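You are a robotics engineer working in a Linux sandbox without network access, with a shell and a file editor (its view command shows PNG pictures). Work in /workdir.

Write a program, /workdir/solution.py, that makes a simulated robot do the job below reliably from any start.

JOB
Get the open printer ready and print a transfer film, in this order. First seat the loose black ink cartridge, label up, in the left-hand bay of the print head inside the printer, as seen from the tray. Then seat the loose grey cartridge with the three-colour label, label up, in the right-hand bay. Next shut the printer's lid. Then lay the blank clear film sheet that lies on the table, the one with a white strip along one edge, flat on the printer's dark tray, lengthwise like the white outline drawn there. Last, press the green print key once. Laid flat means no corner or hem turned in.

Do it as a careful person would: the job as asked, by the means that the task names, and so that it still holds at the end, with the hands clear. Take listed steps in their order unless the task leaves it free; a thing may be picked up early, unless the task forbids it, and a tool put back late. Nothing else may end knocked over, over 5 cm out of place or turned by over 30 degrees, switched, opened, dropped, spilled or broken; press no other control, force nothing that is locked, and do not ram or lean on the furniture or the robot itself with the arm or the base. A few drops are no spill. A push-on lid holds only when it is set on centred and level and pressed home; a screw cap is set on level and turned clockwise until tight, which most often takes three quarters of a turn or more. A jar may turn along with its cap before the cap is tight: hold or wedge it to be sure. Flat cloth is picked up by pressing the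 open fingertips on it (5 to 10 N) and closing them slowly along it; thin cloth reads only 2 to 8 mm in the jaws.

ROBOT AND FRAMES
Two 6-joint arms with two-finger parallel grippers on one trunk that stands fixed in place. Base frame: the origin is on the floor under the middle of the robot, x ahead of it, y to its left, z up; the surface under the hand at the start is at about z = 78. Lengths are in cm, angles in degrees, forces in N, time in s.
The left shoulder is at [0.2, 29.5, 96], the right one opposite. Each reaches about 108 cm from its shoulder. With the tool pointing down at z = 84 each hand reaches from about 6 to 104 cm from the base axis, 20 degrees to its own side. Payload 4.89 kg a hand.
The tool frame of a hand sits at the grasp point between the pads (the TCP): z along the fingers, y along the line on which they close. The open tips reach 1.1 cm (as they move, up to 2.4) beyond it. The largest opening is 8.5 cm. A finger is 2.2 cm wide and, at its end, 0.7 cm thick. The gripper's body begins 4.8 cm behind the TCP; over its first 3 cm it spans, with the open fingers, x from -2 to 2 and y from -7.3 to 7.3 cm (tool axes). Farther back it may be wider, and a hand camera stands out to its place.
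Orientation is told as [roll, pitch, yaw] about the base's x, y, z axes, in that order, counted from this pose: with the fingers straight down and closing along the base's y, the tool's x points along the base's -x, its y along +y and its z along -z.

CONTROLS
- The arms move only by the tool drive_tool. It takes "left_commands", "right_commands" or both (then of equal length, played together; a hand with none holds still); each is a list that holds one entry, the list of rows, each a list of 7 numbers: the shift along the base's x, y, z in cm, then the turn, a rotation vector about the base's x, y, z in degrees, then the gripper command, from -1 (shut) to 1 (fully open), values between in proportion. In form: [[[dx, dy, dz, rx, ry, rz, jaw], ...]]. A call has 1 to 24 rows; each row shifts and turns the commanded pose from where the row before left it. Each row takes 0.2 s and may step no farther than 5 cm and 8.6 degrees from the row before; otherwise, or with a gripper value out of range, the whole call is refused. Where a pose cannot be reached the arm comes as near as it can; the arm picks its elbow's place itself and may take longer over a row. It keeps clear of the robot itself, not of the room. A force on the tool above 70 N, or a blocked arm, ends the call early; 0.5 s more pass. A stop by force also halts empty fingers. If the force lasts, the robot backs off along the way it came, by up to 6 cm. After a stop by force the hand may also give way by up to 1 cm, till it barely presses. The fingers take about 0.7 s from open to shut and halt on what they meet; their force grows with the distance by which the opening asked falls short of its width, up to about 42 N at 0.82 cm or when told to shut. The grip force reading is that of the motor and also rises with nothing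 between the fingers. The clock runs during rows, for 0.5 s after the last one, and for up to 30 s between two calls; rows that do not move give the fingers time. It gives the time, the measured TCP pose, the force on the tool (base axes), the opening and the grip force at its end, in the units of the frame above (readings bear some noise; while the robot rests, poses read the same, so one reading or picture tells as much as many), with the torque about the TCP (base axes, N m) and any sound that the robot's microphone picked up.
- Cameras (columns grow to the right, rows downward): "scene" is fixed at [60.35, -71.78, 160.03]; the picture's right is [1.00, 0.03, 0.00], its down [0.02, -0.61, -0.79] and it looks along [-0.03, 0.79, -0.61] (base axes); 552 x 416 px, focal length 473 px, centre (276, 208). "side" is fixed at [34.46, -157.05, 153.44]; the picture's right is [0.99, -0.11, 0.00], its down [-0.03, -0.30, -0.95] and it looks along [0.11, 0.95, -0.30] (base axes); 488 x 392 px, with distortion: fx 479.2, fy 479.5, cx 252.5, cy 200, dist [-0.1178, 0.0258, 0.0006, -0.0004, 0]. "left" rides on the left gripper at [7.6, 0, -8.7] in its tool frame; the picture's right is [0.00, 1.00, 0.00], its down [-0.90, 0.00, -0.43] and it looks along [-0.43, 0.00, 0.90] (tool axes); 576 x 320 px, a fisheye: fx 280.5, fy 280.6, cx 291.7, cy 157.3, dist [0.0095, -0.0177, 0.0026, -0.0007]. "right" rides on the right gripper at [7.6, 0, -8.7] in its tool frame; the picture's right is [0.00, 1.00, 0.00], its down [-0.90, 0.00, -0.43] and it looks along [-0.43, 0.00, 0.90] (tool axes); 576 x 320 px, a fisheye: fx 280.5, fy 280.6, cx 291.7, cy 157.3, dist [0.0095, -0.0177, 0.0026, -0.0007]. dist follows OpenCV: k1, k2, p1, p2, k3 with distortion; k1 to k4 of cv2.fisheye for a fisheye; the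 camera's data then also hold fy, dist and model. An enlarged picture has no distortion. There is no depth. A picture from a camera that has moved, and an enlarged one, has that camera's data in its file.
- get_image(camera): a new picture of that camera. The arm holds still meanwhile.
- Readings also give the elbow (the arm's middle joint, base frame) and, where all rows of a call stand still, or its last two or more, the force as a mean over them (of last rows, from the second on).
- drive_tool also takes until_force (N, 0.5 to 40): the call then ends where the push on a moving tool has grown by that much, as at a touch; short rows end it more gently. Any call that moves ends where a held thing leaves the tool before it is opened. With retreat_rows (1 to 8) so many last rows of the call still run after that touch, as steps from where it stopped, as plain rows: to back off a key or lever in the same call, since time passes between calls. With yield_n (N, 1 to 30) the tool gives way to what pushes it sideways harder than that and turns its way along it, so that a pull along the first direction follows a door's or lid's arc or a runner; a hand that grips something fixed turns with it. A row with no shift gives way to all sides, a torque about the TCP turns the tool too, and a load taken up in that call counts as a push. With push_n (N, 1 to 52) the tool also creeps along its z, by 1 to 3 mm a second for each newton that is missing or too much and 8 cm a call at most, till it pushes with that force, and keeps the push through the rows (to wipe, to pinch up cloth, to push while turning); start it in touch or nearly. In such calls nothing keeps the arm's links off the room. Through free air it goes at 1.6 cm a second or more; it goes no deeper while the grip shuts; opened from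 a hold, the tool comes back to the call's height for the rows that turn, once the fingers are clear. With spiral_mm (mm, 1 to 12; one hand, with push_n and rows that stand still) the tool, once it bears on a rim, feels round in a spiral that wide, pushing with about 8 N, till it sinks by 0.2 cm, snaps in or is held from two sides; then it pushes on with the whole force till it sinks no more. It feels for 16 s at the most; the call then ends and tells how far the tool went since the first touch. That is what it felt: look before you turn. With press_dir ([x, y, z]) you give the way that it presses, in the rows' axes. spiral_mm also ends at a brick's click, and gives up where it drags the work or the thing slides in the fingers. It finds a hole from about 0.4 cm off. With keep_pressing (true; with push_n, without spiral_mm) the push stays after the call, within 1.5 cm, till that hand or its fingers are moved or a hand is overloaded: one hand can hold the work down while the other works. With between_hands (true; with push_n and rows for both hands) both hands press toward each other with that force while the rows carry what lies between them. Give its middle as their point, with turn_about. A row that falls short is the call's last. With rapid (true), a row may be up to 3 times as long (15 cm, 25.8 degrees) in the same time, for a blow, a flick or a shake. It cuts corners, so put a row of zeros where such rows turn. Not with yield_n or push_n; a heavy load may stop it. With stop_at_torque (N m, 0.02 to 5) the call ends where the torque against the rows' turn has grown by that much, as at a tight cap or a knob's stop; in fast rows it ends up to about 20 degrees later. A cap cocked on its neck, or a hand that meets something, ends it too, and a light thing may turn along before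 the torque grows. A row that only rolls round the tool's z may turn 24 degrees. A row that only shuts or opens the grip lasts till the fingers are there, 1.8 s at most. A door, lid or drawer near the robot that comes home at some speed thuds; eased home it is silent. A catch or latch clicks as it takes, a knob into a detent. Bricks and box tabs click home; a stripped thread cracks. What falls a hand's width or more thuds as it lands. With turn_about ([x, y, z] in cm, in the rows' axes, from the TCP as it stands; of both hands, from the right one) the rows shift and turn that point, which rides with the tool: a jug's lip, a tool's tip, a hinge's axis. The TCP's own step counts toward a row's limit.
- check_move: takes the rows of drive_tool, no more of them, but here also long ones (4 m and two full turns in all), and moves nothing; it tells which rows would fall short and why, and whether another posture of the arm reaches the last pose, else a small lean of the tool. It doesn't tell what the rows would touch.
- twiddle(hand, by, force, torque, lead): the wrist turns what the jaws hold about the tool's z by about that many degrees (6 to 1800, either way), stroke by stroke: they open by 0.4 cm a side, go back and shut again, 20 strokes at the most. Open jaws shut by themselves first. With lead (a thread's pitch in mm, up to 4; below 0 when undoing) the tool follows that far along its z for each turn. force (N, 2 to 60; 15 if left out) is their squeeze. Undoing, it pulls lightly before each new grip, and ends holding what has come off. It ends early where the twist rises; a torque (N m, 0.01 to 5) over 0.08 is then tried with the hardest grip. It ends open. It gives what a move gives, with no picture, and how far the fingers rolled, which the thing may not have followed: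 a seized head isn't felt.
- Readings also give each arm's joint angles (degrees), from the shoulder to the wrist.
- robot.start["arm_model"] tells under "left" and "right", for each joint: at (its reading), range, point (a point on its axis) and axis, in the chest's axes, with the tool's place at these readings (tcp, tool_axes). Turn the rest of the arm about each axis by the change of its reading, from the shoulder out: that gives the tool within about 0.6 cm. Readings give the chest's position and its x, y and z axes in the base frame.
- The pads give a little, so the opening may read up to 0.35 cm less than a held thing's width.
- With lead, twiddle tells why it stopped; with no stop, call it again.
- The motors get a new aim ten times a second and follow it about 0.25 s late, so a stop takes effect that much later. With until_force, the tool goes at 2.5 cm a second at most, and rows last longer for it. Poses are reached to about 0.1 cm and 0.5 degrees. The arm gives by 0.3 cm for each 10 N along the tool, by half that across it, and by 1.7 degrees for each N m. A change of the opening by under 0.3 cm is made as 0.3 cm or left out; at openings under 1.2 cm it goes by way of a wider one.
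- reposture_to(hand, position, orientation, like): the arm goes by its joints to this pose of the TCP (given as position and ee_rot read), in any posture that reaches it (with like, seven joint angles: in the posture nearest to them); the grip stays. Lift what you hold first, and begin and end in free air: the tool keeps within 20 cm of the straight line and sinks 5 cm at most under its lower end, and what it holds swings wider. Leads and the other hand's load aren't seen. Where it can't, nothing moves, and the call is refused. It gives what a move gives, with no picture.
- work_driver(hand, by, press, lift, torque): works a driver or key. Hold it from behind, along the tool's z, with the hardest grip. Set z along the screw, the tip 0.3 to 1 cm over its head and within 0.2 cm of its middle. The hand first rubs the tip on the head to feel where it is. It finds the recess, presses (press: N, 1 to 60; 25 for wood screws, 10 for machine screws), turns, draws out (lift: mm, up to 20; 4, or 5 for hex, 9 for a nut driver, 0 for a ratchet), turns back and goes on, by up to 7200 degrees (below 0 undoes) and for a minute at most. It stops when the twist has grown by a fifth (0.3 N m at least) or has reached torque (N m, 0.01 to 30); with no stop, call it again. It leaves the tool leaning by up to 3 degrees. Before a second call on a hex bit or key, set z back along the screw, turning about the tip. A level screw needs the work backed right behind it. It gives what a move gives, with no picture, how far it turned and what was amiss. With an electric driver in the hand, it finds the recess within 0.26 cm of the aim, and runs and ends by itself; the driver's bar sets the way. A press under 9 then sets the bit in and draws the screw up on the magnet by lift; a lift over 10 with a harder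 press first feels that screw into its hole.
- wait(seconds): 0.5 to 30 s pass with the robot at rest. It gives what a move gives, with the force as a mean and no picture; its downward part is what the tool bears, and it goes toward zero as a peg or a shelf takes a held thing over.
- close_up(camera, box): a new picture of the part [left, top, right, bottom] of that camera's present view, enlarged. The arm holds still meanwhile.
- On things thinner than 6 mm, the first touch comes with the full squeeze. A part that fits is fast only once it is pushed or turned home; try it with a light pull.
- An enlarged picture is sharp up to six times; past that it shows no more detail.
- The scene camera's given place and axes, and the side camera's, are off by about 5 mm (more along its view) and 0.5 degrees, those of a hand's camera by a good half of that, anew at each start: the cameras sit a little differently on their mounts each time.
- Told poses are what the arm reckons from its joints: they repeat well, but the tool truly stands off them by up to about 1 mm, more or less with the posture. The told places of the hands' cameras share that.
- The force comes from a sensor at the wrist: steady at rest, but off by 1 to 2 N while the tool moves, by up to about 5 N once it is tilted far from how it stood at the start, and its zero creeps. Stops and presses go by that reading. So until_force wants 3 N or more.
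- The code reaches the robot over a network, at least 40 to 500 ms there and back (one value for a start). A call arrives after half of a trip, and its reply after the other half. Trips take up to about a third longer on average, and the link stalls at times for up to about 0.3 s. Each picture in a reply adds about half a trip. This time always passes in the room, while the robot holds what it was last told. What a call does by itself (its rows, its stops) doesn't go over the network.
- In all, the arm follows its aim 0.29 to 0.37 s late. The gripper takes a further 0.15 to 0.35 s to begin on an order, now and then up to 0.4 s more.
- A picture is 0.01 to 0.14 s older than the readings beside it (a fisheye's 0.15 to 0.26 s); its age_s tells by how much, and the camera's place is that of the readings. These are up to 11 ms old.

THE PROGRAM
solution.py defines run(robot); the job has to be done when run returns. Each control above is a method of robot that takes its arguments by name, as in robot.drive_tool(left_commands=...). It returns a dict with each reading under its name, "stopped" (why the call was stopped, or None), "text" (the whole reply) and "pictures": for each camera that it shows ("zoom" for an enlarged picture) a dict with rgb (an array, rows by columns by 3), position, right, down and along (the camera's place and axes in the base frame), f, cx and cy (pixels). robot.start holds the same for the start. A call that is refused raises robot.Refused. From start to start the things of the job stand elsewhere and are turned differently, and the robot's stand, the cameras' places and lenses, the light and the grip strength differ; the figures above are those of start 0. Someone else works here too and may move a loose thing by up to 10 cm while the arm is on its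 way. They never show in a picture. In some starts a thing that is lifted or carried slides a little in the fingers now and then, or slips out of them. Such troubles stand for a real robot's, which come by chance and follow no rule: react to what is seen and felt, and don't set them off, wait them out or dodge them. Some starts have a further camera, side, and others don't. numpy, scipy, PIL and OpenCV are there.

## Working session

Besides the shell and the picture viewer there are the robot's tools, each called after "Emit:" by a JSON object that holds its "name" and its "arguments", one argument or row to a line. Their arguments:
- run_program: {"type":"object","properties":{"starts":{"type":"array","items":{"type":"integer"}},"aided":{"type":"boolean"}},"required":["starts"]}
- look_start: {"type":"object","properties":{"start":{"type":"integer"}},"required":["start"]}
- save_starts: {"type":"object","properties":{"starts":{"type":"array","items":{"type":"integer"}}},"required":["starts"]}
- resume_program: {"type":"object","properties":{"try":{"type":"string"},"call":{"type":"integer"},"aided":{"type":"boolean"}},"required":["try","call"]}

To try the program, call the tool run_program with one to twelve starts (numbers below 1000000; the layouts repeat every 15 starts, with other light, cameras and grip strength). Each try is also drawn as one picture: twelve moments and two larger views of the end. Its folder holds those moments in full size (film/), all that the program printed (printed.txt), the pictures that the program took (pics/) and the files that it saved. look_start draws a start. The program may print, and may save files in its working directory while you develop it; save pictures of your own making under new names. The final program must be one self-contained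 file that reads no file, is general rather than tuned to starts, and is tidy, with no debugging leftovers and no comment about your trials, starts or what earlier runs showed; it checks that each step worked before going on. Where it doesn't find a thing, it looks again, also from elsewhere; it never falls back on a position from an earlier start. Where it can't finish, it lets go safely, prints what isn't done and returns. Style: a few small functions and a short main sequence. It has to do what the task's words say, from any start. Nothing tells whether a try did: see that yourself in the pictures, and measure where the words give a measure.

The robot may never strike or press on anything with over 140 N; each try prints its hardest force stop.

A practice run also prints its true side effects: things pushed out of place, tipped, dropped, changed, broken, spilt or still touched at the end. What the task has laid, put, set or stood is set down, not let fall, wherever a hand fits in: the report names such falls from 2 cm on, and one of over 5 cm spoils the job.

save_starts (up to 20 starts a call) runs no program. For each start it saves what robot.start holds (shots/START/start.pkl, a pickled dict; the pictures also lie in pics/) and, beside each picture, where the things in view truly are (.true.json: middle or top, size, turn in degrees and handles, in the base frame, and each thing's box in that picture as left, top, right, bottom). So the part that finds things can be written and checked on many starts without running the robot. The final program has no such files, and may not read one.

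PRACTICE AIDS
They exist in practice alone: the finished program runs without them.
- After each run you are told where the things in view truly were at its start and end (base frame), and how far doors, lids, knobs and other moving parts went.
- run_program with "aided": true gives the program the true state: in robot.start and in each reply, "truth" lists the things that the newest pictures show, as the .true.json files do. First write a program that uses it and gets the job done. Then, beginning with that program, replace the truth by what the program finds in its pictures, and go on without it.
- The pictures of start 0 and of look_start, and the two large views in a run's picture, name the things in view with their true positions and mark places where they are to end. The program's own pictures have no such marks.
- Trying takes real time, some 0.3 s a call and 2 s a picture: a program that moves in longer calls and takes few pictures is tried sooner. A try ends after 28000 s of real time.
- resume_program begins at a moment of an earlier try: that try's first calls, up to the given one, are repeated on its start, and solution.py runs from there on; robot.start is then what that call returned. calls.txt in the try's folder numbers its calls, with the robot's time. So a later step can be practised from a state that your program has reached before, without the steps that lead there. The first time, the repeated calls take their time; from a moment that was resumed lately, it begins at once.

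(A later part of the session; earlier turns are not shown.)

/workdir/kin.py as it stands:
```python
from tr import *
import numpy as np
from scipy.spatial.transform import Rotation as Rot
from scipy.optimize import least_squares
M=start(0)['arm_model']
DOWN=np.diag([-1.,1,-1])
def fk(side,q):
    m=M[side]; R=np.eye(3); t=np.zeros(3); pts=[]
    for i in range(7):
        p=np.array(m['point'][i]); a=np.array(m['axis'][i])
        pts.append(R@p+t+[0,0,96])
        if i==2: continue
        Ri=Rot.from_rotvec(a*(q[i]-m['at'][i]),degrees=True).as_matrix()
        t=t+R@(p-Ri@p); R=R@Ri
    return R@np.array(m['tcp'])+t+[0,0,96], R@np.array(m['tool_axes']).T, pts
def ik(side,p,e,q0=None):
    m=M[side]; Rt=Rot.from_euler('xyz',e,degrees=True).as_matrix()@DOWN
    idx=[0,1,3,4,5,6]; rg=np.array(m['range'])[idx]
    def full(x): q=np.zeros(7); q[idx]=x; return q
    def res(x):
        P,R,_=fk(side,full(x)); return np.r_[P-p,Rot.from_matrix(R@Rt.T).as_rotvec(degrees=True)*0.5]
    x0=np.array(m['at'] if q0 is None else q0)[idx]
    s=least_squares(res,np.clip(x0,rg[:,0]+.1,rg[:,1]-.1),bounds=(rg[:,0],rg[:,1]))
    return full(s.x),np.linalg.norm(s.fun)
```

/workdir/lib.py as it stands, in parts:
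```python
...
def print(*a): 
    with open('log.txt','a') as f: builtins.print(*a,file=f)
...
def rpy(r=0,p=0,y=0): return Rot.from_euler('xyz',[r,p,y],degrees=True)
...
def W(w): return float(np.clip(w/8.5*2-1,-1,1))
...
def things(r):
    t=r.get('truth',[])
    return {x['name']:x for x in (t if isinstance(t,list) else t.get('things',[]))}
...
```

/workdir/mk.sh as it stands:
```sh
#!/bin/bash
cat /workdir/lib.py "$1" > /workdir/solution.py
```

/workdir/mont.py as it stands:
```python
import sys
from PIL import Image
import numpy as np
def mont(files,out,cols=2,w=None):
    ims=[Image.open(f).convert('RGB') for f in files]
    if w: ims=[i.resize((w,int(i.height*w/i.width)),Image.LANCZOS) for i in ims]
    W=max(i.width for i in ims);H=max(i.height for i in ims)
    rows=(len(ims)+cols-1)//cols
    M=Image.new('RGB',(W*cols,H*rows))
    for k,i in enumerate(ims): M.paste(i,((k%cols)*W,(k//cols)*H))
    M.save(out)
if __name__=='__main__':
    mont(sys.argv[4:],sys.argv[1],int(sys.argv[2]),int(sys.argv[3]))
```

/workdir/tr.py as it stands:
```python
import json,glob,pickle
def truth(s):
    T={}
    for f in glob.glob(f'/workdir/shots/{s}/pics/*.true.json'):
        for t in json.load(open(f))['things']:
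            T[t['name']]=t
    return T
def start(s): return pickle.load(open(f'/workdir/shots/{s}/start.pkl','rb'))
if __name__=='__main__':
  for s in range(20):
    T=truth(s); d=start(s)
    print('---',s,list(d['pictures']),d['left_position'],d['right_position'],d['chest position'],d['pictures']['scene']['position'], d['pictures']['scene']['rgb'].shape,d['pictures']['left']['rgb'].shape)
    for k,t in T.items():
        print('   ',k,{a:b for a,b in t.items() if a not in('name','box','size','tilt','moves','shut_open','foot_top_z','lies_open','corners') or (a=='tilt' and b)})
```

View /workdir/v/m.png

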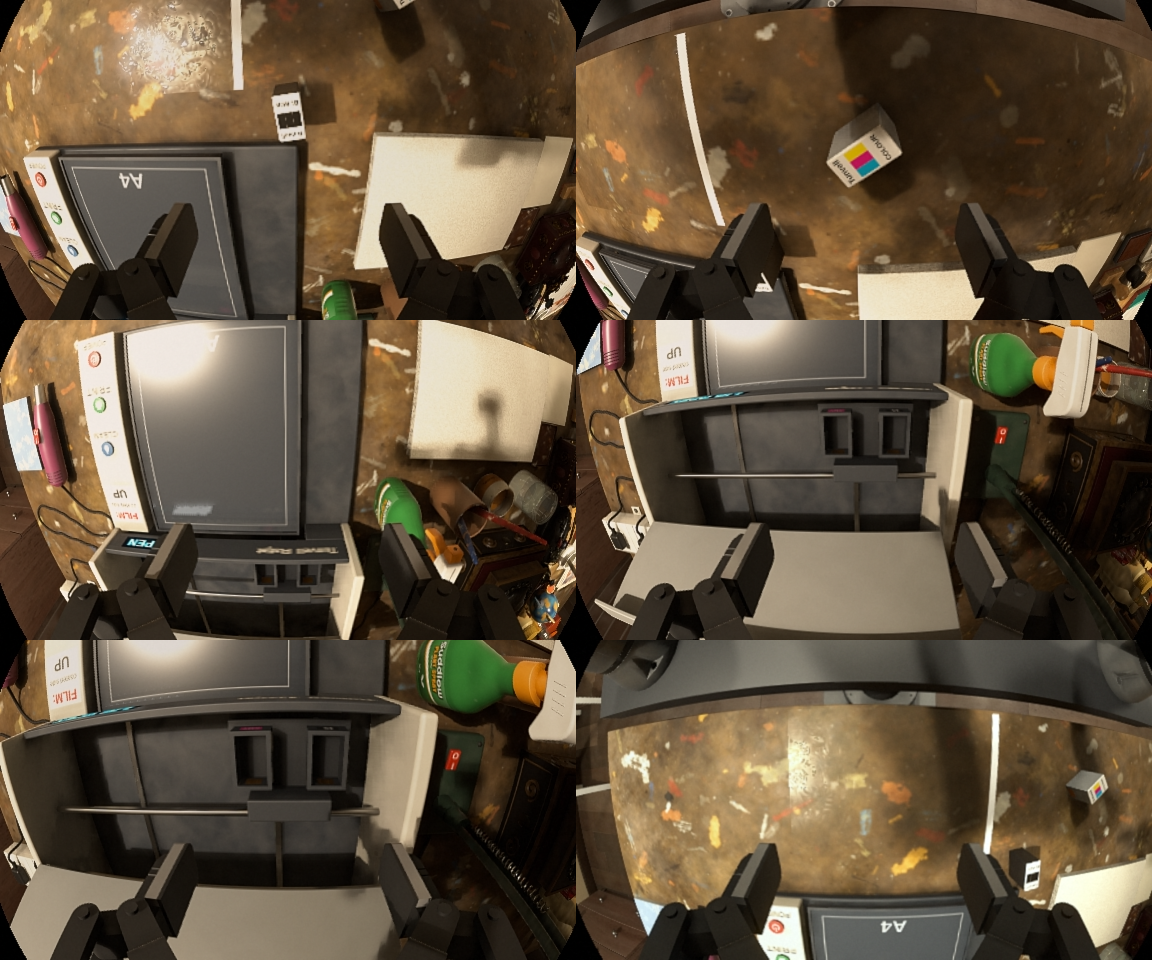

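```bash
cd /workdir && cat e7.py | head -80; cat e8.py | head -70; python3 mont.py v/m.png 2 576 runs/007_start0/black1.png runs/007_start0/black2.png runs/007_start0/colour2.png runs/007_start0/colour5.png runs/009_start0/c6.png runs/009_start0/c7.png
```

```text
def run(robot):
    L=Arm(robot,'left')
    piv=np.array([94.3,13,93])
    def pose(a,phi,gap=0):
        a,f=np.radians(a),np.radians(phi)
        u=np.array([-np.cos(a),0,np.sin(a)]); d=np.array([np.sin(f),0,-np.cos(f)]); m=np.array([np.cos(f),0,np.sin(f)])
        return piv+15.8*u-0.6*d+(1.1+gap)*m, rpy(0,-phi,0)
    L.go([80,13,116],rpy(0,-50,0),jaw=-1)
    L.go([96,13,115],rpy(0,-50,0))
    L.go(*pose(105,50,1.5),step=2)
    snap(robot,'scene','l0',[400,130,552,290])
    for a in (105,100,95,90,85,80,70,60,50):
        L.go(*pose(a,50-(105-a)*0.6),step=0.7,tag=str(a))
        robot.wait(seconds=1)
        tell(look(robot,'l%d'%a,[380,120,552,290]),'lid')
def run(robot):
    L=Arm(robot,'left'); R=Arm(robot,'right')
    piv=np.array([94.3,13,93])
    def pose(a,phi):
        a,f=np.radians(a),np.radians(phi)
        u=np.array([-np.cos(a),0,np.sin(a)]); d=np.array([np.sin(f),0,-np.cos(f)]); m=np.array([np.cos(f),0,np.sin(f)])
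        return piv+13*u-2.4*d-1.0*m, rpy(0,-phi,0)
    for a in (40,30,20,10,4):
        L.go(*pose(a,0),step=1,tag=str(a))
        tell(look(robot,'l%d'%a,[340,120,552,330]),'lid')
    L.go(L.pos-[0,0,2],step=0.3,until_force=6)
    tell(look(robot,'l0',[340,120,552,330]),'lid')
    L.go(L.pos+[0,0,8],jaw=1)
    L.go([70,5,105],rpy()); snap(robot,'left','k0')
    L.go([35,40,125],rpy())
    f=np.array([30,-1,78.]); tr=f+[33.5,0,3.5]; w0=8.4; w1=3.5; y0=0
    R.go(f+[0,0,8],rpy(0,0,y0),jaw=W(w0))
    R.go(f+[0,0,1.9],rpy(0,0,y0))
    R.go(f+[0,0,0],until_force=4,step=0.3)
    R.drive([[0,0,0,0,0,0,W(w0)]]*2,push_n=5); R.show()
    R.drive([[0,0,0,0,0,0,W(w)] for w in np.linspace(w0,w1,10)],push_n=5); R.show()
    R.go(R.pos+[0,0,18],step=1.2)
    film(look(robot,'d2')); snap(robot,'right','c2')
    R.go(tr+[0,0,17],rpy(0,0,y0-90),step=1.5,turn=4)
    for h in (14,11,8,5,2.7):
        R.go(tr+[0,0,h],step=1)
        film(look(robot,'d4_%d'%h))
    R.drive([[0,0,0,0,0,0,W(w)] for w in np.linspace(w1,w0,10)]+[[0,0,0,0,0,0,W(w0)]]*2); R.show()
    film(look(robot,'d5'))
    for h in (4,5,6,8,10):
        R.go(tr+[0,0,h],step=0.5)
        film(look(robot,'d5_%d'%h))
    R.go(tr+[-5,0,25],rpy(),jaw=-1)
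    film(look(robot,'d6'))
    snap(robot,'right','c6')
    R.go([57,-18.3,92],rpy()); snap(robot,'right','c7')
    R.go([57,-18.3,86.6],rpy())
    R.go([57,-18.3,85],rpy(),step=0.15,until_force=5)
    tell(look(robot,'k1'),'key')
    R.go([57,-18.3,92],rpy())
    R.go([50,-15,105],rpy(0,-20,0),jaw=1)
    for i in range(8):
        r=robot.wait(seconds=3); print(r['text'][-200:].replace('\n','|'))
        snap(robot,'right','p%d'%i); r=look(robot,'q%d'%i,[150,150,552,416]); tell(r,'tray','head'); film(r)
```

View /workdir/v/m.png

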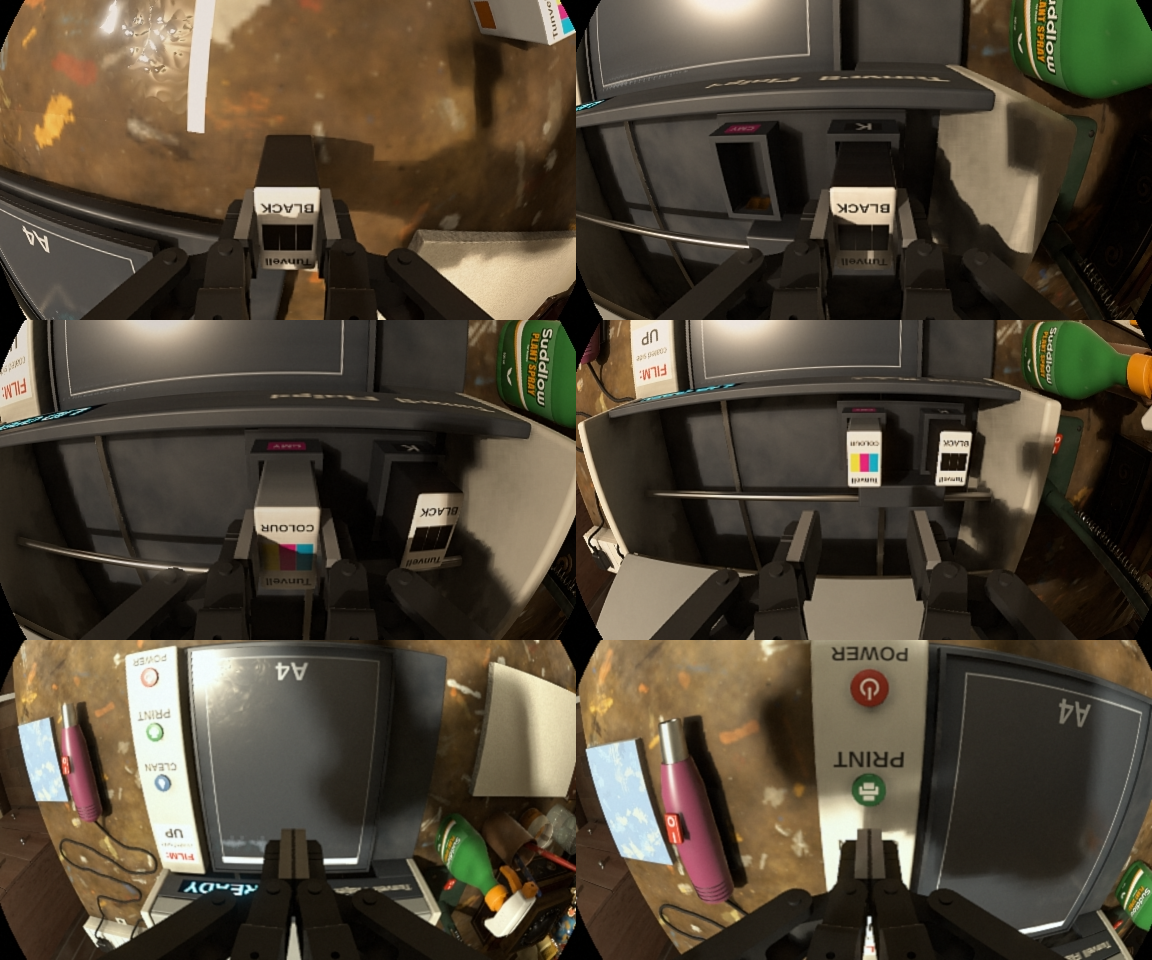

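```bash
cd /workdir && cat > a1.py <<'EOF'
import json
def wrap(a): return (a+180)%360-180
class Hand:
    def __init__(s, robot, side):
        s.robot,s.side,s.now,s.gap=robot,side,robot.start,8.5
        s.shoulder=np.array([0.2,29.5 if side=='left' else -29.5])
    def read(s,n): return np.array(s.now[s.side+'_'+n],float)
    @property
    def pos(s): return s.read('position')
    def unwound(s,pos,ang):
        d=pos[:2]-s.shoulder; az=np.degrees(np.arctan2(d[1],d[0]))
        return np.array([ang[0],ang[1],az+np.clip(wrap(ang[2]-az),-174,174)])
    def drive(s,rows,**kw):
        s.now=s.robot.drive_tool(**{s.side+'_commands':[[[float(v) for v in r] for r in rows]]},**kw)
        return s.now['stopped']
    def show(s,tag):
        L=s.now;k=s.side
        print(tag,'t',L['t'],L[k+'_position'],L[k+'_ee_rot'],'F',L[k+'_ft_force'],'T',L[k+'_wrist_torque'],'w',L[k+'_width'],L[k+'_gripper_force'],'stop',(L['stopped'] or '')[:160],[l for l in L['text'].split('\n') if not l.startswith(('left','right','chest','t:','stopped','truth'))])
    def go(s,pos,rot=None,gap=None,step=4.,turn=7.,tag='go',**kw):
        pos=np.array(pos,float); a=rpy(*s.read('ee_rot'))
        if gap is not None: s.gap=gap
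        b=a if rot is None else rot
        v=(b*a.inv()).as_rotvec(degrees=True)
        j7=s.read('joint angles')[6]
        if abs(v[2])>60 and abs(j7+v[2])>200: v=v*(1-360/np.linalg.norm(v))
        d=pos-s.pos
        n=max(1,int(np.ceil(max(np.linalg.norm(d)/step,np.linalg.norm(v)/turn))))
        rows=[[*(d/n),*(v/n),W(s.gap)]]*n
        for i in range(0,n,24):
            if s.drive(rows[i:i+24],**kw): break
        s.show(tag); return s.now['stopped']
    def grip(s,w):
        s.gap=w; s.drive([[0,0,0,0,0,0,W(w)]]); s.show('grip')
TRUTH={}
def shot(H,name,cam='left',box=None):
    r=H.robot.get_image(camera=cam) if box is None else H.robot.close_up(camera=cam,box=box)
    p=r['pictures'][cam if box is None else 'zoom']; t=things(r); TRUTH.update(t)
    pickle.dump(dict(p,truth=t,tcp=H.pos,rot=H.read('ee_rot')),open(name+'.pkl','wb'))
    Image.fromarray(p['rgb']).save(name+'.png'); return t
def brief(t): return {a:t[a] for a in t if a in('centre','yaw','tilt','now','top_z','lies_open','top')} if t else None
def seat(H,T,name,bayname,tag):
    for k in range(3):
        H.go([38,30,110],rpy(),8.5); shot(H,f'{tag}{k}_survey'); print('TRUE',brief(TRUTH[name]))
        c=TRUTH[name]
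        if c['tilt']>10: print('TOPPLED'); shot(H,tag+'_toppled','scene'); return False
        P=np.array(c['centre']); az=np.degrees(np.arctan2(P[1]-29.5,P[0]-.2))
        yaw=az+np.clip(wrap(c['yaw']+90-az),-173,173)
        H.go([*P[:2],97],rpy(0,0,yaw)); shot(H,f'{tag}{k}_near'); print('TRUE',brief(TRUTH[name]))
        if np.linalg.norm(P-TRUTH[name]['centre'])>.3: print('MOVED at near'); continue
        H.go([*P[:2],88.5],rpy(0,0,yaw),6); shot(H,f'{tag}{k}_close'); print('TRUE',brief(TRUTH[name]))
        if np.linalg.norm(P-TRUTH[name]['centre'])>.3: print('MOVED at close'); H.go(H.pos+[0,0,10]); continue
        H.go([*P[:2],83.9],rpy(0,0,yaw),step=1,until_force=5)
        H.grip(0); shot(H,f'{tag}{k}_held'); print('TRUE',brief(TRUTH[name]))
        bad=False
        for i,(p,R) in enumerate((([*P[:2],92],None),(T+[-12,10,18],rpy()))):
            bad=H.go(p,R,step=2) or H.read('width')<2
            shot(H,f'{tag}{k}_carry{i}'); print('TRUE',brief(TRUTH[name]))
            if bad: break
        if not bad:
            B=np.array(TRUTH[bayname]['top'])
            for p in (B+[-16,0,15],B+[-2.1,0,14.3],B+[0,0,10.3]):
                bad=H.go(p,rpy(),step=2) or H.read('width')<2
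                if bad: break
            shot(H,f'{tag}{k}_over'); print('TRUE',brief(TRUTH[name]))
        if bad:
            print('SLIPPED'); shot(H,tag+'_slip','scene'); H.robot.wait(seconds=1); H.go(H.pos+[0,0,8],gap=8.5); shot(H,tag+'_slip2'); print('TRUE',brief(TRUTH[name])); continue
        H.go(H.pos+[*(B[:2]-np.array(TRUTH[name]['centre'][:2])),0])
        H.go(H.pos-[0,0,6],step=.4,until_force=6)
        shot(H,f'{tag}{k}_in'); print('TRUE',brief(TRUTH[name]))
        H.grip(4.2); H.go(H.pos+[0,0,4.5],step=1.5)
        H.go(T+[19.3,10.5,15],rpy(),8.5); shot(H,tag+'_bays'); print('TRUE',brief(TRUTH[name]))
        H.go(T+[-5,10,22])
        return True
def lid(H,T):
    piv=T+[30.8,0,11.5]
    def hook(a,phi,gap=0):
        a,f=np.radians(a),np.radians(phi)
        u=np.array([-np.cos(a),0,np.sin(a)]); d=np.array([np.sin(f),0,-np.cos(f)]); m=np.array([np.cos(f),0,np.sin(f)])
        return piv+[0,12,0]+15.8*u-0.3*d+(1.1+gap)*m, rpy(0,-phi,0)
    H.go(T+[10,12,34],rpy(0,-55,0),0); shot(H,'lid_open')
    H.go(T+[32,12,33.5],rpy(0,-55,0))
    H.go(*hook(105,55,1.5),step=2)
    for a in (105,95,85,75,65,55,45): H.go(*hook(a,55-(105-a)*.7),step=.8,tag='hook%d'%a)
    H.go(H.pos+[0,0,5])
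    print('LID',brief(shot(H,'lid45','scene').get('printer lid')))
    def tab(a,out=0):
        r=np.radians(a); u=np.array([-np.cos(r),0,np.sin(r)]); n=np.array([np.sin(r),0,np.cos(r)])
        return piv+(17.9+out)*u-.85*n, rpy(0,-min(90-a,72),0)*rpy(0,0,-90)
    H.go(T+[8,5,31],tab(45)[1],6)
    H.go(*tab(45,5)); shot(H,'tab')
    H.go(*tab(45),step=1,until_force=5); shot(H,'tab2','scene',[300,100,552,352])
    H.grip(1.6)
    for a in (35,25,15,8,3,0):
        H.go(*tab(a),step=.4,tag='tab%d'%a,until_force=8)
    print('LID',brief(shot(H,'lid0','scene').get('printer lid')))
    H.grip(3.5); H.go(H.pos+[-4,0,1]); H.go(T+[5,0,25],rpy(),0)
    H.go(T+[18,0,17]); H.go(T+[18,0,13],step=.3,until_force=5,tag='lid touch'); H.go(T+[18,0,17])
    H.go(T+[-4,0,30],gap=8.5); shot(H,'lid_shut')
def sheet(H,T):
    H.go([35,0,115],rpy(),8.5); shot(H,'film_survey'); print('TRUE',brief(TRUTH['blank film']))
    for k in range(3):
        f=TRUTH['blank film']; F=np.array(f['centre']); c=np.array(f['own_corners']); d=c[3]-c[0]; yaw=np.degrees(np.arctan2(d[1],d[0]))-90
        H.go(F+[0,0,26],rpy(0,0,yaw)); shot(H,f'film{k}_near'); print('TRUE',brief(TRUTH['blank film']))
        if np.linalg.norm(F-TRUTH['blank film']['centre'])>.3: print('MOVED at near'); continue
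        H.go(F+[0,0,10],rpy(0,0,yaw),8.4); shot(H,f'film{k}_close'); print('TRUE',brief(TRUTH['blank film']))
        if np.linalg.norm(F-TRUTH['blank film']['centre'])>.3: print('MOVED at close'); continue
        H.go(F+[0,0,2.2]); H.go(F,until_force=4,step=.3); shot(H,'film_touch'); print('TRUE',brief(TRUTH['blank film']))
        break
    H.drive([[0,0,0,0,0,0,W(8.4)]]*2,push_n=5)
    H.drive([[0,0,0,0,0,0,W(w)] for w in np.linspace(8.4,3.5,10)],push_n=5); H.gap=3.5; H.show('loop')
    H.go(H.pos+[0,0,18],step=1.2); shot(H,'film_up'); print('TRUE',TRUTH['blank film'])
    H.go(T+[0,0,17],rpy(0,0,-90),step=1.5,turn=4); shot(H,'film_over'); print('TRUE',TRUTH['blank film'])
    for h in (14,11,8,5,2.7): H.go(T+[0,0,h],step=1)
    H.drive([[0,0,0,0,0,0,W(w)] for w in np.linspace(3.5,8.4,10)]+[[0,0,0,0,0,0,W(8.4)]]*2); H.gap=8.4
    H.go(T+[0,0,8],step=.6); H.go(T+[0,0,26],gap=8.5); shot(H,'film_laid'); print('TRUE',TRUTH['blank film'])
    H.go(T+[6,0,26],rpy()); shot(H,'film_laid2')
def run(robot):
    H=Hand(robot,'left'); R=Hand(robot,'right'); TRUTH.update(things(robot.start))
    R.go([25,-45,122],rpy())
    H.go([52,5,125],rpy(0,-8,0)); shot(H,'survey')
    T=np.array(TRUTH['printer tray']['top'])
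    for i,(d,R_) in enumerate((([-4,0,35],rpy()),([0,0,29],rpy(0,0,90)),([-4,-4,12],rpy(0,0,90)),([-8,0,12],rpy()),([-10,0,18],rpy(0,-35,0)),([-4,4,12],rpy(0,0,-90)),([0,0,29],rpy(0,0,-90)))):
        H.go(T+d,R_); shot(H,'cal%d'%i)
    H.go(T+[5,10.5,20],rpy()); H.go(T+[19.3,10.5,15],rpy()); shot(H,'bays'); shot(H,'baysz',box=[190,20,390,190]); H.go(T+[-5,10,22])
    if not seat(H,T,'black ink cartridge','black cartridge bay','k'): return
    if not seat(H,T,'colour ink cartridge','colour cartridge bay','c'): return
    lid(H,T); sheet(H,T)
    K=T+[-6.5,-17.3,2]
    H.go(K+[0,0,10],rpy()); shot(H,'key'); H.go(K+[0,0,3.1],gap=0); H.grip(0)
    H.go(K+[0,0,1.5],step=.15,until_force=5); H.go(K+[0,0,10])
    H.go(T+[-4,0,30],gap=8.5)
    for i in range(4):
        robot.wait(seconds=4); print(brief(shot(H,'p%d'%i).get('printer tray')))
EOF
./mk.sh a1.py
```

```text
(no output)
```

Emit:
{"name": "run_program", "arguments": {
  "starts": [4],
  "aided": true
}}

```text
start 4: the program ran to its end; ended at 259 s after 148 calls; force stops 0; side effects: none; picture: runs/011_start4/film.png
truly, at the start (base frame, cm): black ink cartridge middle [49.0, 25.0, 80.9], turned -90.0 degrees; black cartridge bay top [89.8, 13.0, 84.0], turned -90.0 degrees; colour ink cartridge middle [47.3, 43.7, 80.9], turned 173.0 degrees; colour cartridge bay top [89.8, 6.0, 84.0], turned -90.0 degrees; printer lid middle [101.0, -1.0, 101.8], turned to 105.0 degrees (shut 0.0, open 105.0); blank film middle [35.0, -1.0, 78.0], its own corners [[45.5, -15.8, 78.0], [24.5, -15.8, 78.0], [24.5, 13.8, 78.0], [45.5, 13.8, 78.0]], 100% lying open; printer tray top [68.5, -1.0, 81.5], turned -90.0 degrees; print key middle [62.0, -18.2, 83.1], slid to -0.0 (shut 0.0, open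 0.2); power key middle [55.0, -18.2, 83.1], slid to -0.0 (shut 0.0, open 0.2)
truly, at the end (base frame, cm): black ink cartridge middle [89.8, 13.0, 86.9], turned -90.0 degrees; colour ink cartridge middle [88.3, -5.3, 82.3], turned 132.0 degrees; printer lid middle [90.4, -1.0, 92.4], turned to -0.0 degrees (shut 0.0, open 105.0); blank film middle [68.1, -0.9, 81.5], its own corners [[53.0, -11.2, 81.5], [53.4, 9.8, 81.5], [83.1, 9.3, 81.5], [82.7, -11.7, 81.5]], 100% lying open; printer tray top [68.5, -1.0, 81.5], turned -90.0 degrees; print key middle [62.0, -18.2, 83.1], slid to -0.0 (shut 0.0, open 0.2); printer tray middle [68.5, -1.0, 81.1], slid to 0.03 (shut 0.0, open 34.8); clean key middle [69.0, -18.2, 83.1], slid to -0.0 (shut 0.0, open 0.2); plant spray bottle trigger middle [76.4, 27.0, 96.0], turned to -0.0 degrees (shut 0.0, open 20.0); power key middle [55.0, -18.2, 83.1], slid to -0.0 (shut 0.0, open 0.2); print head middle [91.8, 9.5, 84.7], slid to 0.0 (shut 0.0, open 21.0); plant spray bottle middle [79.5, 27.0, 89.2], turned 0.0 degrees; dryer switch middle [65.5, -35.5, 83.6], turned to -11.0 degrees (shut -11.0, open 11.0)
truly, parts that move: printer lid turns from 0 (shut) to 105 (open) degrees: 105 at the start, -0 to 105 on the way, -0 at the end; print key slides from 0 (shut) to 2 (open) mm: -0 at the start, -0 to 1.2 on the way, -0 at the end; power key slides from 0 (shut) to 2 (open) mm: -0 at the start, -0 to -0 on the way, -0 at the end; plant spray bottle trigger turns from 0 (shut) to 20 (open) degrees: -0 at the start, -0 to -0 on the way, -0 at the end; printer tray slides from 0 (shut) to 348 (open) mm: 0 at the start, 0 to 0.3 on the way, 0.3 at the end; clean key slides from 0 (shut) to 2 (open) mm: -0 at the start, -0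 to -0 on the way, -0 at the end; print head slides from 0 (shut) to 210 (open) mm: 0 at the start, 0 to 0.2 on the way, 0 at the end; dryer switch turns from -11 (shut) to 11 (open) degrees: -11 at the start, -11 to -11 on the way, -11 at the end
```

```bash
cd /workdir; cut -c1-330 runs/011_start4/log.txt | sed -n 14,120p
```

```text
TRUE {'centre': [49.0, 25.0, 80.9], 'yaw': -90.0, 'tilt': 0}
go t 41.1 [49.07, 25.07, 97.06] [0.3, 0.4, 0.0] F [-0.2, -0.3, -0.8] T [0.05, -0.04, 0.03] w 8.52 0.0 stop  []
TRUE {'centre': [49.0, 25.0, 80.9], 'yaw': -90.0, 'tilt': 0}
go t 43.2 [48.99, 24.96, 88.59] [-0.1, -0.1, 0.0] F [0.4, 0.2, -0.5] T [-0.03, 0.04, 0.02] w 6.03 0.0 stop  []
TRUE {'centre': [49.0, 25.0, 80.9], 'yaw': -90.0, 'tilt': 0}
go t 46.5 [49.0, 25.05, 83.87] [-0.2, -0.1, 0.0] F [0.5, 0.1, 0.0] T [-0.02, 0.05, 0.06] w 6.03 0.1 stop  []
grip t 48.4 [48.99, 25.06, 83.88] [0.0, -0.1, 0.0] F [0.1, 0.3, 0.1] T [-0.02, 0.02, 0.06] w 2.61 31.9 stop  []
TRUE {'centre': [49.0, 25.0, 80.9], 'yaw': -90.0, 'tilt': 0}
go t 50.9 [48.98, 25.05, 91.95] [0.0, -0.1, 0.0] F [-0.5, 0.0, -1.2] T [0.03, -0.09, 0.01] w 2.61 31.8 stop  []
TRUE {'centre': [49.0, 25.0, 89.0], 'yaw': -90.0, 'tilt': 0}
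go t 54.3 [56.51, 8.93, 99.46] [0.0, 0.0, 0.0] F [0.2, 0.3, -1.1] T [-0.01, 0.03, 0.03] w 2.61 31.4 stop  []
TRUE {'centre': [56.5, 8.9, 96.4], 'yaw': -90.0, 'tilt': 0}
go t 57.5 [73.82, 12.95, 98.99] [0.0, -0.1, 0.0] F [0.1, -0.3, -0.6] T [0.03, -0.01, 0.02] w 2.61 32.1 stop  []
go t 59.8 [87.6, 13.07, 98.31] [0.0, 0.0, 0.0] F [-0.4, -0.5, -0.9] T [0.05, -0.08, 0.03] w 2.61 31.4 stop  []
go t 61.4 [89.8, 12.96, 94.33] [0.0, -0.1, 0.0] F [0.1, 0.0, -0.7] T [0.03, 0.04, 0.05] w 2.61 31.8 stop  []
TRUE {'centre': [89.8, 13.0, 91.3], 'yaw': -90.0, 'tilt': 0}
go t 63.0 [89.8, 12.95, 94.32] [0.0, -0.1, 0.0] F [0.3, 0.1, -0.5] T [0.0, 0.05, 0.05] w 2.61 31.8 stop  []
go t 66.4 [89.83, 13.0, 89.89] [0.0, -0.1, 0.0] F [0.0, -0.3, 0.3] T [0.07, 0.09, 0.0] w 2.61 32.0 stop stopped in row 13 (left hand): the force on the tool changed by as much as was asked; the commanded pose now lies on the row's line, as far along as the tool go []
TRUE {'centre': [89.8, 13.0, 86.9], 'yaw': -90.0, 'tilt': 0}
grip t 68.5 [89.83, 12.99, 89.89] [0.0, -0.1, 0.0] F [0.3, -0.1, -0.1] T [0.03, 0.05, 0.01] w 4.2 0.1 stop  []
go t 70.0 [89.81, 12.97, 94.38] [0.0, -0.1, 0.0] F [-0.1, -0.1, -0.4] T [0.02, -0.02, 0.03] w 4.2 0.0 stop  []
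go t 71.9 [87.8, 9.47, 96.52] [0.4, 0.1, 0.0] F [0.1, 0.1, -1.0] T [0.03, 0.0, 0.02] w 8.52 0.2 stop  []
TRUE {'centre': [89.8, 13.0, 86.9], 'yaw': -90.0, 'tilt': 0}
go t 74.7 [63.52, 9.02, 103.54] [0.2, 0.1, 0.0] F [0.5, -0.4, -0.4] T [0.06, 0.05, 0.02] w 8.49 0.1 stop  []
go t 77.4 [37.92, 29.92, 109.96] [-0.3, -0.2, 0.0] F [0.0, 0.4, -0.8] T [-0.05, -0.02, 0.01] w 8.52 0.1 stop  []
TRUE {'centre': [47.3, 43.7, 80.9], 'yaw': 173.0, 'tilt': 0}
go t 81.7 [47.36, 43.65, 96.99] [0.5, 0.2, -97.2] F [0.1, 0.1, 0.0] T [0.0, -0.01, 0.02] w 8.52 0.0 stop  []
TRUE {'centre': [47.3, 43.7, 80.9], 'yaw': 173.0, 'tilt': 0}
go t 83.7 [47.25, 43.74, 88.52] [0.0, 0.1, -97.1] F [-0.1, 0.0, 0.1] T [0.01, -0.03, 0.05] w 6.0 0.1 stop  []
TRUE {'centre': [47.3, 43.7, 80.9], 'yaw': 173.0, 'tilt': 0}
go t 87.0 [47.31, 43.69, 83.9] [0.0, 0.1, -97.1] F [-0.2, -0.3, 0.0] T [0.05, -0.03, 0.05] w 6.0 0.1 stop  []
grip t 88.9 [47.31, 43.69, 83.91] [0.0, 0.1, -97.1] F [0.2, -0.3, 0.2] T [0.04, 0.03, 0.04] w 2.61 32.0 stop  []
TRUE {'centre': [47.3, 43.7, 80.9], 'yaw': 173.0, 'tilt': 0}
go t 91.3 [47.33, 43.69, 91.98] [0.0, 0.1, -97.1] F [0.1, 0.2, -1.3] T [-0.02, -0.03, 0.01] w 2.61 31.3 stop  []
TRUE {'centre': [47.3, 43.7, 89.0], 'yaw': 173.0, 'tilt': 0}
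go t 96.6 [56.41, 8.88, 99.59] [-0.3, 0.0, 0.1] F [0.0, 0.6, -1.2] T [-0.07, 0.02, 0.0] w 2.61 31.9 stop  []
TRUE {'centre': [56.4, 8.9, 96.6], 'yaw': -90.0, 'tilt': 0}
go t 99.8 [73.82, 6.01, 98.92] [-0.2, -0.1, 0.1] F [-0.6, -0.1, -1.4] T [0.02, -0.1, 0.02] w 2.61 31.9 stop  []
go t 102.3 [86.6, 6.05, 98.31] [0.2, 0.0, 0.1] F [0.4, -0.1, -0.4] T [0.03, 0.03, 0.01] w 2.61 31.7 stop  []
go t 103.4 [86.99, 6.13, 97.61] [0.1, -0.2, 0.1] F [-0.5, -0.3, -0.8] T [0.06, -0.11, 0.04] w 2.61 32.1 stop  []
TRUE {'centre': [87.1, 6.2, 94.6], 'yaw': -90.0, 'tilt': 0}
go t 105.0 [87.16, 6.17, 97.6] [0.0, -0.4, 0.1] F [-0.1, 0.1, -1.2] T [0.0, -0.03, 0.04] w 2.61 31.8 stop  []
go t 107.6 [87.12, 6.17, 95.12] [0.0, -0.2, 0.1] F [0.0, 0.2, 0.1] T [0.0, 0.04, 0.01] w 2.61 31.5 stop stopped in row 9 (left hand): the force on the tool changed by as much as was asked; the commanded pose now lies on the row's line, as far along as the tool got []
TRUE {'centre': [87.1, 6.2, 92.1], 'yaw': -90.0, 'tilt': 0}
grip t 109.6 [87.12, 6.17, 95.13] [0.0, -0.2, 0.1] F [0.2, 0.0, -0.4] T [0.0, -0.01, 0.0] w 4.2 0.1 stop  []
go t 111.1 [86.96, 6.23, 98.81] [0.1, -1.0, 0.1] F [0.1, -0.3, -0.3] T [0.06, 0.01, 0.01] w 4.2 0.1 stop  []
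go t 113.1 [87.76, 9.49, 96.41] [0.0, 0.0, 0.1] F [-0.1, 0.0, -0.3] T [0.0, -0.04, 0.05] w 8.52 0.1 stop  []
TRUE {'centre': [88.3, -5.3, 82.3], 'yaw': 132.0, 'tilt': 90}
go t 115.9 [63.53, 9.02, 103.52] [-0.2, 0.2, 0.1] F [-0.1, -0.1, -0.6] T [0.05, -0.03, 0.02] w 8.52 0.0 stop  []
go t 118.5 [78.47, 11.06, 115.5] [0.3, -54.9, -0.5] F [1.9, 2.4, -3.8] T [-0.23, -0.34, -0.25] w 0.0 26.0 stop  []
go t 121.3 [100.48, 10.96, 114.97] [-0.1, -55.0, 0.1] F [1.7, 2.3, -3.7] T [-0.24, -0.35, -0.25] w 0.0 25.6 stop  []
go t 123.0 [104.61, 10.96, 110.68] [-0.1, -55.1, 0.1] F [1.9, 2.1, -3.4] T [-0.18, -0.3, -0.26] w 0.0 25.5 stop  []
hook105 t 124.3 [103.81, 11.0, 109.33] [-0.1, -55.2, 0.1] F [2.3, 2.2, -3.7] T [-0.19, -0.3, -0.24] w 0.0 25.9 stop  []
hook95 t 126.1 [101.19, 11.04, 109.85] [-0.1, -47.9, 0.0] F [4.0, 1.8, 0.0] T [-0.21, -0.2, -0.2] w 0.0 21.9 stop  []
hook85 t 127.8 [98.56, 10.99, 109.62] [0.3, -41.0, -0.2] F [1.7, 1.8, -3.4] T [-0.22, -0.16, -0.17] w 0.0 25.6 stop  []
hook75 t 129.5 [95.97, 11.0, 109.12] [0.1, -34.1, -0.1] F [1.4, 1.1, -2.9] T [-0.11, -0.09, -0.09] w 0.0 25.4 stop  []
hook65 t 131.2 [93.45, 10.97, 108.06] [0.1, -26.9, -0.1] F [1.7, 0.9, -2.3] T [-0.11, 0.02, -0.03] w 0.0 22.4 stop  []
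hook55 t 132.9 [91.22, 11.06, 106.66] [-0.1, -20.1, 0.0] F [1.9, 1.0, -1.4] T [-0.08, 0.11, -0.02] w 0.0 21.8 stop  []
hook45 t 134.6 [89.1, 10.94, 104.71] [-0.1, -13.0, 0.4] F [0.8, 0.1, -1.0] T [-0.01, 0.06, 0.01] w 0.0 26.4 stop  []
go t 135.9 [89.1, 10.94, 109.59] [-0.1, -13.0, 0.4] F [0.3, 0.5, -1.9] T [-0.07, -0.03, 0.0] w 0.0 25.5 stop  []
LID {'centre': [92.1, -1.0, 98.3], 'now': 40.2}
go t 140.2 [76.43, 3.94, 112.66] [45.2, 0.3, -90.0] F [1.7, 2.1, -3.4] T [-0.23, -0.22, -0.22] w 6.03 0.0 stop  []
go t 141.7 [82.53, -0.99, 108.53] [44.8, -0.1, -89.8] F [1.0, 2.3, -3.5] T [-0.25, -0.29, -0.25] w 6.03 0.0 stop  []
go t 145.1 [86.12, -0.99, 105.02] [44.8, -0.1, -90.3] F [1.8, 2.0, -3.1] T [-0.23, -0.17, -0.19] w 6.03 0.0 stop  []
grip t 147.3 [86.03, -1.02, 105.05] [44.8, -0.1, -90.3] F [-0.1, 1.3, -3.2] T [-0.19, -0.13, -0.13] w 1.59 0.4 stop  []
tab35 t 149.8 [84.16, -0.99, 102.58] [55.2, -0.2, -90.1] F [2.4, 1.7, -3.7] T [-0.15, -0.28, -0.18] w 1.59 0.0 stop  []
tab25 t 152.3 [82.71, -1.02, 99.8] [65.1, 0.4, -89.9] F [2.4, 2.4, -4.1] T [-0.19, -0.44, -0.28] w 1.59 0.1 stop  []
tab15 t 154.9 [81.77, -0.94, 96.8] [72.0, -0.4, -90.0] F [3.0, 2.8, -4.1] T [-0.13, -0.5, -0.36] w 1.59 0.0 stop  []
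tab8 t 157.0 [81.43, -1.03, 94.66] [71.9, 0.1, -90.0] F [2.7, 2.4, -4.1] T [-0.15, -0.47, -0.27] w 1.59 1.0 stop  []
tab3 t 158.7 [81.44, -1.02, 93.13] [71.9, 0.1, -90.0] F [2.7, 2.9, -3.9] T [-0.12, -0.46, -0.38] w 1.59 0.2 stop  ['heard: thud']
tab0 t 160.2 [81.29, -1.05, 92.38] [72.3, 0.0, -90.1] F [0.9, 2.5, 2.1] T [-0.14, -0.54, -0.3] w 1.68 2.3 stop  []
LID {'centre': [90.4, -1.0, 92.4], 'now': -0.0}
grip t 162.7 [81.3, -1.05, 92.37] [72.5, 0.0, -90.1] F [2.7, 2.4, -4.0] T [-0.15, -0.5, -0.31] w 3.51 0.1 stop  []
go t 164.0 [77.36, -0.94, 93.07] [72.1, -0.1, -90.1] F [3.1, 2.5, -3.7] T [-0.14, -0.42, -0.33] w 3.51 0.0 stop  []
go t 168.2 [73.54, -1.01, 106.54] [0.1, 0.1, -0.1] F [-0.3, -0.7, 0.0] T [0.07, -0.02, 0.02] w 0.0 23.6 stop  []
go t 169.8 [82.23, -0.89, 100.91] [0.0, -0.3, 0.0] F [-0.3, 0.1, -0.6] T [0.01, -0.05, 0.0] w 0.0 23.8 stop  []
lid touch t 174.1 [83.77, -0.71, 98.13] [-0.6, -0.6, 0.0] F [-0.6, -0.5, -0.4] T [0.09, -0.09, 0.05] w 0.0 24.3 stop  []
go t 175.2 [83.85, -0.7, 98.1] [-0.6, -0.7, 0.0] F [-0.2, -0.4, 0.0] T [0.05, -0.03, 0.03] w 0.0 23.8 stop  []
go t 177.4 [64.52, -1.04, 111.42] [-0.4, -0.8, 0.0] F [0.1, 0.5, -0.5] T [-0.03, 0.01, 0.03] w 8.52 0.1 stop  []
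go t 180.4 [34.94, 0.06, 115.08] [-0.2, -0.5, 0.0] F [0.4, 0.0, -0.1] T [0.05, 0.06, 0.02] w 8.52 0.0 stop  []
TRUE {'centre': [35.0, -1.0, 78.0], 'top_z': 78.1, 'lies_open': 1.0}
go t 182.4 [35.04, -1.02, 104.02] [0.3, 0.6, 0.1] F [0.1, -0.6, 0.1] T [0.09, 0.01, 0.03] w 8.52 0.0 stop  []
TRUE {'centre': [35.0, -1.0, 78.0], 'top_z': 78.1, 'lies_open': 1.0}
go t 184.8 [34.96, -0.97, 87.99] [0.0, 0.1, 0.0] F [0.4, -0.2, -0.2] T [0.07, 0.03, 0.03] w 8.52 0.1 stop  []
TRUE {'centre': [35.0, -1.0, 78.0], 'top_z': 78.1, 'lies_open': 1.0}
go t 186.7 [35.06, -1.08, 80.2] [0.0, 0.1, 0.0] F [0.0, 0.1, -0.5] T [0.0, 0.01, 0.02] w 8.52 0.0 stop  []
go t 188.7 [35.08, -1.06, 79.31] [0.0, 0.0, 0.1] F [-0.1, 0.2, 4.0] T [0.05, 0.0, 0.02] w 8.19 2.3 stop stopped in row 6 (left hand): the force on the tool changed by as much as was asked; the commanded pose now lies on the row's line, as far along as the tool got []
TRUE {'centre': [35.0, -1.0, 78.0], 'top_z': 78.1, 'lies_open': 1.0}
loop t 193.8 [35.08, -1.09, 80.41] [0.0, -0.3, 0.0] F [1.6, 0.9, 7.1] T [0.14, 0.05, -0.01] w 3.36 1.0 stop  []
go t 197.7 [34.97, -1.02, 98.11] [-0.1, -0.2, 0.0] F [0.6, 0.1, -0.8] T [0.0, 0.07, 0.03] w 3.33 0.4 stop  []
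TRUE {'name': 'blank film', 'centre': [34.9, -1.1, 92.3], 'corners': [[45.2, -4.9, 85.1], [45.2, 4.9, 85.7], [24.5, 2.7, 85.1], [24.5, -7.2, 86.1]], 'top_z': 99.1, 'own_corners': [[45.2, -4.9, 85.1], [24.5, -7.2, 86.1], [24.5, 2.7, 85.1], [45.2, 4.9, 85.7]], 'lies_open': 0.31}
go t 203.8 [68.52, -1.05, 98.59] [-0.1, 0.2, -89.9] F [-0.5, -0.1, -0.2] T [0.0, -0.08, 0.0] w 3.33 0.3 stop  []
TRUE {'name': 'blank film', 'centre': [68.5, -0.9, 92.8], 'corners': [[74.5, -11.7, 86.4], [72.4, 9.1, 85.4], [62.1, 10.0, 87.1], [64.2, -10.7, 85.2]], 'top_z': 99.5, 'own_corners': [[64.2, -10.7, 85.2], [62.1, 10.0, 87.1], [72.4, 9.1, 85.4], [74.5, -11.7, 86.4]], 'lies_open': 0.32}
go t 206.0 [68.57, -1.03, 95.49] [0.0, 0.2, -89.9] F [0.3, -0.4, -0.3] T [0.07, 0.01, 0.04] w 3.33 0.2 stop  []
go t 207.5 [68.54, -0.93, 92.5] [0.0, 0.2, -89.9] F [-0.2, -0.5, 0.1] T [0.09, -0.06, 0.03] w 3.33 0.3 stop  []
go t 209.2 [68.5, -1.0, 89.47] [0.0, 0.2, -89.9] F [0.4, 0.0, -0.3] T [0.02, 0.08, 0.03] w 3.33 0.1 stop  []
go t 210.7 [68.42, -1.03, 86.56] [0.0, 0.2, -89.9] F [0.4, -0.2, 0.3] T [0.05, 0.03, 0.0] w 3.33 0.5 stop  []
go t 212.2 [68.57, -1.03, 84.19] [0.0, 0.2, -89.9] F [0.1, -0.2, 0.8] T [0.05, 0.01, 0.02] w 3.33 0.3 stop  []
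go t 219.3 [68.5, -1.04, 89.51] [0.0, 0.2, -89.8] F [0.3, -0.4, -0.8] T [0.09, 0.05, 0.01] w 8.43 0.1 stop  []
go t 221.2 [68.47, -0.97, 107.51] [0.1, 0.1, -89.8] F [0.0, -0.4, -0.3] T [0.07, 0.02, 0.01] w 8.43 0.1 stop  []
TRUE {'name': 'blank film', 'centre': [68.1, -0.9, 81.5], 'corners': [[82.7, -11.7, 81.5], [83.1, 9.3, 81.5], [53.4, 9.8, 81.5], [53.0, -11.2, 81.5]], 'top_z': 81.6, 'own_corners': [[53.0, -11.2, 81.5], [53.4, 9.8, 81.5], [83.1, 9.3, 81.5], [82.7, -11.7, 81.5]], 'lies_open': 1.0}
go t 225.2 [74.49, -0.99, 107.51] [0.0, 0.2, -0.3] F [0.1, -0.2, -0.4] T [0.01, -0.01, 0.02] w 8.43 0.1 stop  []
go t 228.0 [61.94, -18.22, 93.47] [-0.1, -0.4, 0.2] F [-0.2, 0.1, 0.0] T [0.02, -0.02, 0.01] w 8.43 0.1 stop  []
go t 230.5 [62.06, -18.32, 86.6] [0.0, -0.1, 0.2] F [0.2, -0.1, 0.1] T [0.03, 0.0, 0.02] w 0.0 26.0 stop  []
grip t 231.6 [62.06, -18.32, 86.61] [0.0, -0.1, 0.2] F [0.2, -0.1, 0.2] T [0.03, 0.02, 0.02] w 0.0 26.1 stop  []
go t 234.3 [62.02, -18.33, 85.73] [0.0, -0.1, 0.2] F [0.5, -0.1, 1.3] T [0.05, 0.0, 0.03] w 0.0 22.2 stop stopped in row 10 (left hand): the force on the tool changed by as much as was asked; the commanded pose now lies on the row's line, as far along as the tool go ['heard: click']
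go t 235.6 [61.99, -18.31, 93.4] [0.0, -0.1, 0.2] F [0.2, -0.6, -1.0] T [0.11, 0.03, 0.01] w 0.0 25.4 stop  []
```

```bash
cd /workdir && sed -n 55,66p runs/011_start4/calls.txt | cut -c1-300; python3 -c "
from kin import *
np.set_printoptions(precision=1,suppress=True)
print(M['left'])
for p,e in [((86.6,6.05,98.31),(0,0,0)),((86.99,6.13,97.61),(0,0,0)),((87.6,13.07,98.31),(0,0,0)),((89.8,13,94.3),(0,0,0)),((82.23,-0.89,100.91),(0,0,0)),((83.77,-0.71,98.13),(0,0,0)),((87.76,9.49,96.41),(0,0,0)),((89.8,6,94.3),(0,0,0)),((89.8,6,90),(0,0,0)),((89.8,6,100),(0,-15,0)),((89.8,6,100),(0,-20,0)),((104.6,11,110.7),(0,-55,0)),((25,30,84),(0,-20,0)),((20,30,84),(0,-20,0)),((20,30,92),(0,-20,0))]:
    q,r=ik('left',np.array(p),e); print(p,e,q,round(r,2), fk('left',q)[2][4])
"
```

```text
55 88.9 s drive_tool
56 89.2 s get_image
57 91.3 s drive_tool
58 91.6 s get_image
59 96.6 s drive_tool
60 96.9 s get_image
61 99.8 s drive_tool
62 102.3 s drive_tool
63 103.4 s drive_tool
64 103.7 s get_image
65 105.0 s drive_tool
66 107.6 s drive_tool
{'at': [24.92, -8.29, 0.0, 75.13, 66.92, 90.02, 24.92], 'range': [[-170.0, 170.0], [-95.0, 112.0], [0.0, 0.0], [2.0, 164.0], [-66.0, 273.0], [-170.0, 170.0], [-175.0, 175.0]], 'point': [[6.0, 42.0, 0.0], [0.18, 29.49, 0.0], [0.18, 29.49, 0.0], [0.15, 43.95, 42.06], [32.84, 28.76, 57.47], [27.48, 17.24, 57.47], [36.57, 13.02, 47.48]], 'axis': [[0.0, 0.0, -1.0], [0.4214, 0.9069, 0.0], [0.0, 0.0, 0.0], [0.4214, 0.9069, 0.0], [-0.4214, -0.9069, 0.0], [0.9069, -0.4214, 0.0013], [-0.0013, 0.0002, 1.0]], 'slides': [False, False, False, False, False, False, False], 'tcp': [36.58, 13.02, 33.28], 'tool_axes': [[-1.0, 0.0, -0.0013], [0.0, 1.0, -0.0002], [0.0013, -0.0002, -1.0]]}
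(86.6, 6.05, 98.31) (0, 0, 0) [15.3 69.3  0.   3.5 72.9 90.  15.3] 0.0 [ 80.3  20.9 122.5]
(86.99, 6.13, 97.61) (0, 0, 0) [15.2 70.6  0.   2.  72.7 90.  15.2] 0.04 [ 80.6  21.  121.8]
(87.6, 13.07, 98.31) (0, 0, 0) [10.6 59.6  0.  23.  82.6 90.  10.6] 0.0 [ 80.1  27.4 122.5]
(89.8, 13, 94.3) (0, 0, 0) [10.4 65.9  0.  16.5 82.4 90.  10.4] 0.0 [ 82.3  27.3 118.5]
(82.23, -0.89, 100.91) (0, 0, 0) [20.5 68.2  0.   2.  70.3 90.  20.5] 0.08 [ 77.2  14.6 125.1]
(83.77, -0.71, 98.13) (0, 0, 0) [20.1 70.3  0.   2.  72.7 90.  20.1] 0.27 [ 78.4  14.8 122.2]
(87.76, 9.49, 96.41) (0, 0, 0) [12.9 64.1  0.  17.  81.1 90.  12.9] 0.0 [ 80.9  24.1 120.6]
(89.8, 6, 94.3) (0, 0, 0) [14.7 73.4  0.   2.  77.  89.8 14.7] 1.2 [ 81.9  21.4 118. ]
(89.8, 6, 90) (0, 0, 0) [14.7 76.3  0.   2.  78.8 89.9 14.7] 0.42 [ 82.9  21.  114. ]
(89.8, 6, 100) (0, -15, 0) [ 15.9  56.8   0.   30.7 102.   94.1  15.4] 0.0 [ 77.7  20.9 120.9]
(89.8, 6, 100) (0, -20, 0) [ 16.3  53.1   0.   39.9 112.3  95.5  15.3] 0.0 [ 76.   20.8 119.4]
(104.6, 11, 110.7) (0, -55, 0) [ 12.4  65.5   0.   20.4 140.2 100.1   7.2] 0.0 [ 81.8  24.7 116.5]
(25, 30, 84) (0, -20, 0) [  1.  -46.6   0.  164.  133.2  91.8   1. ] 3.67 [  9.9  41.2 107.2]
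(20, 30, 84) (0, -20, 0) [-14.2 -95.    0.  164.   85.8  85.7 -13.6] 2.52 [  0.6  39.9 106.3]
(20, 30, 92) (0, -20, 0) [-20.1 -95.    0.  155.6  79.5  83.4 -18.9] 0.13 [ -1.4  38.5 111.5]
```

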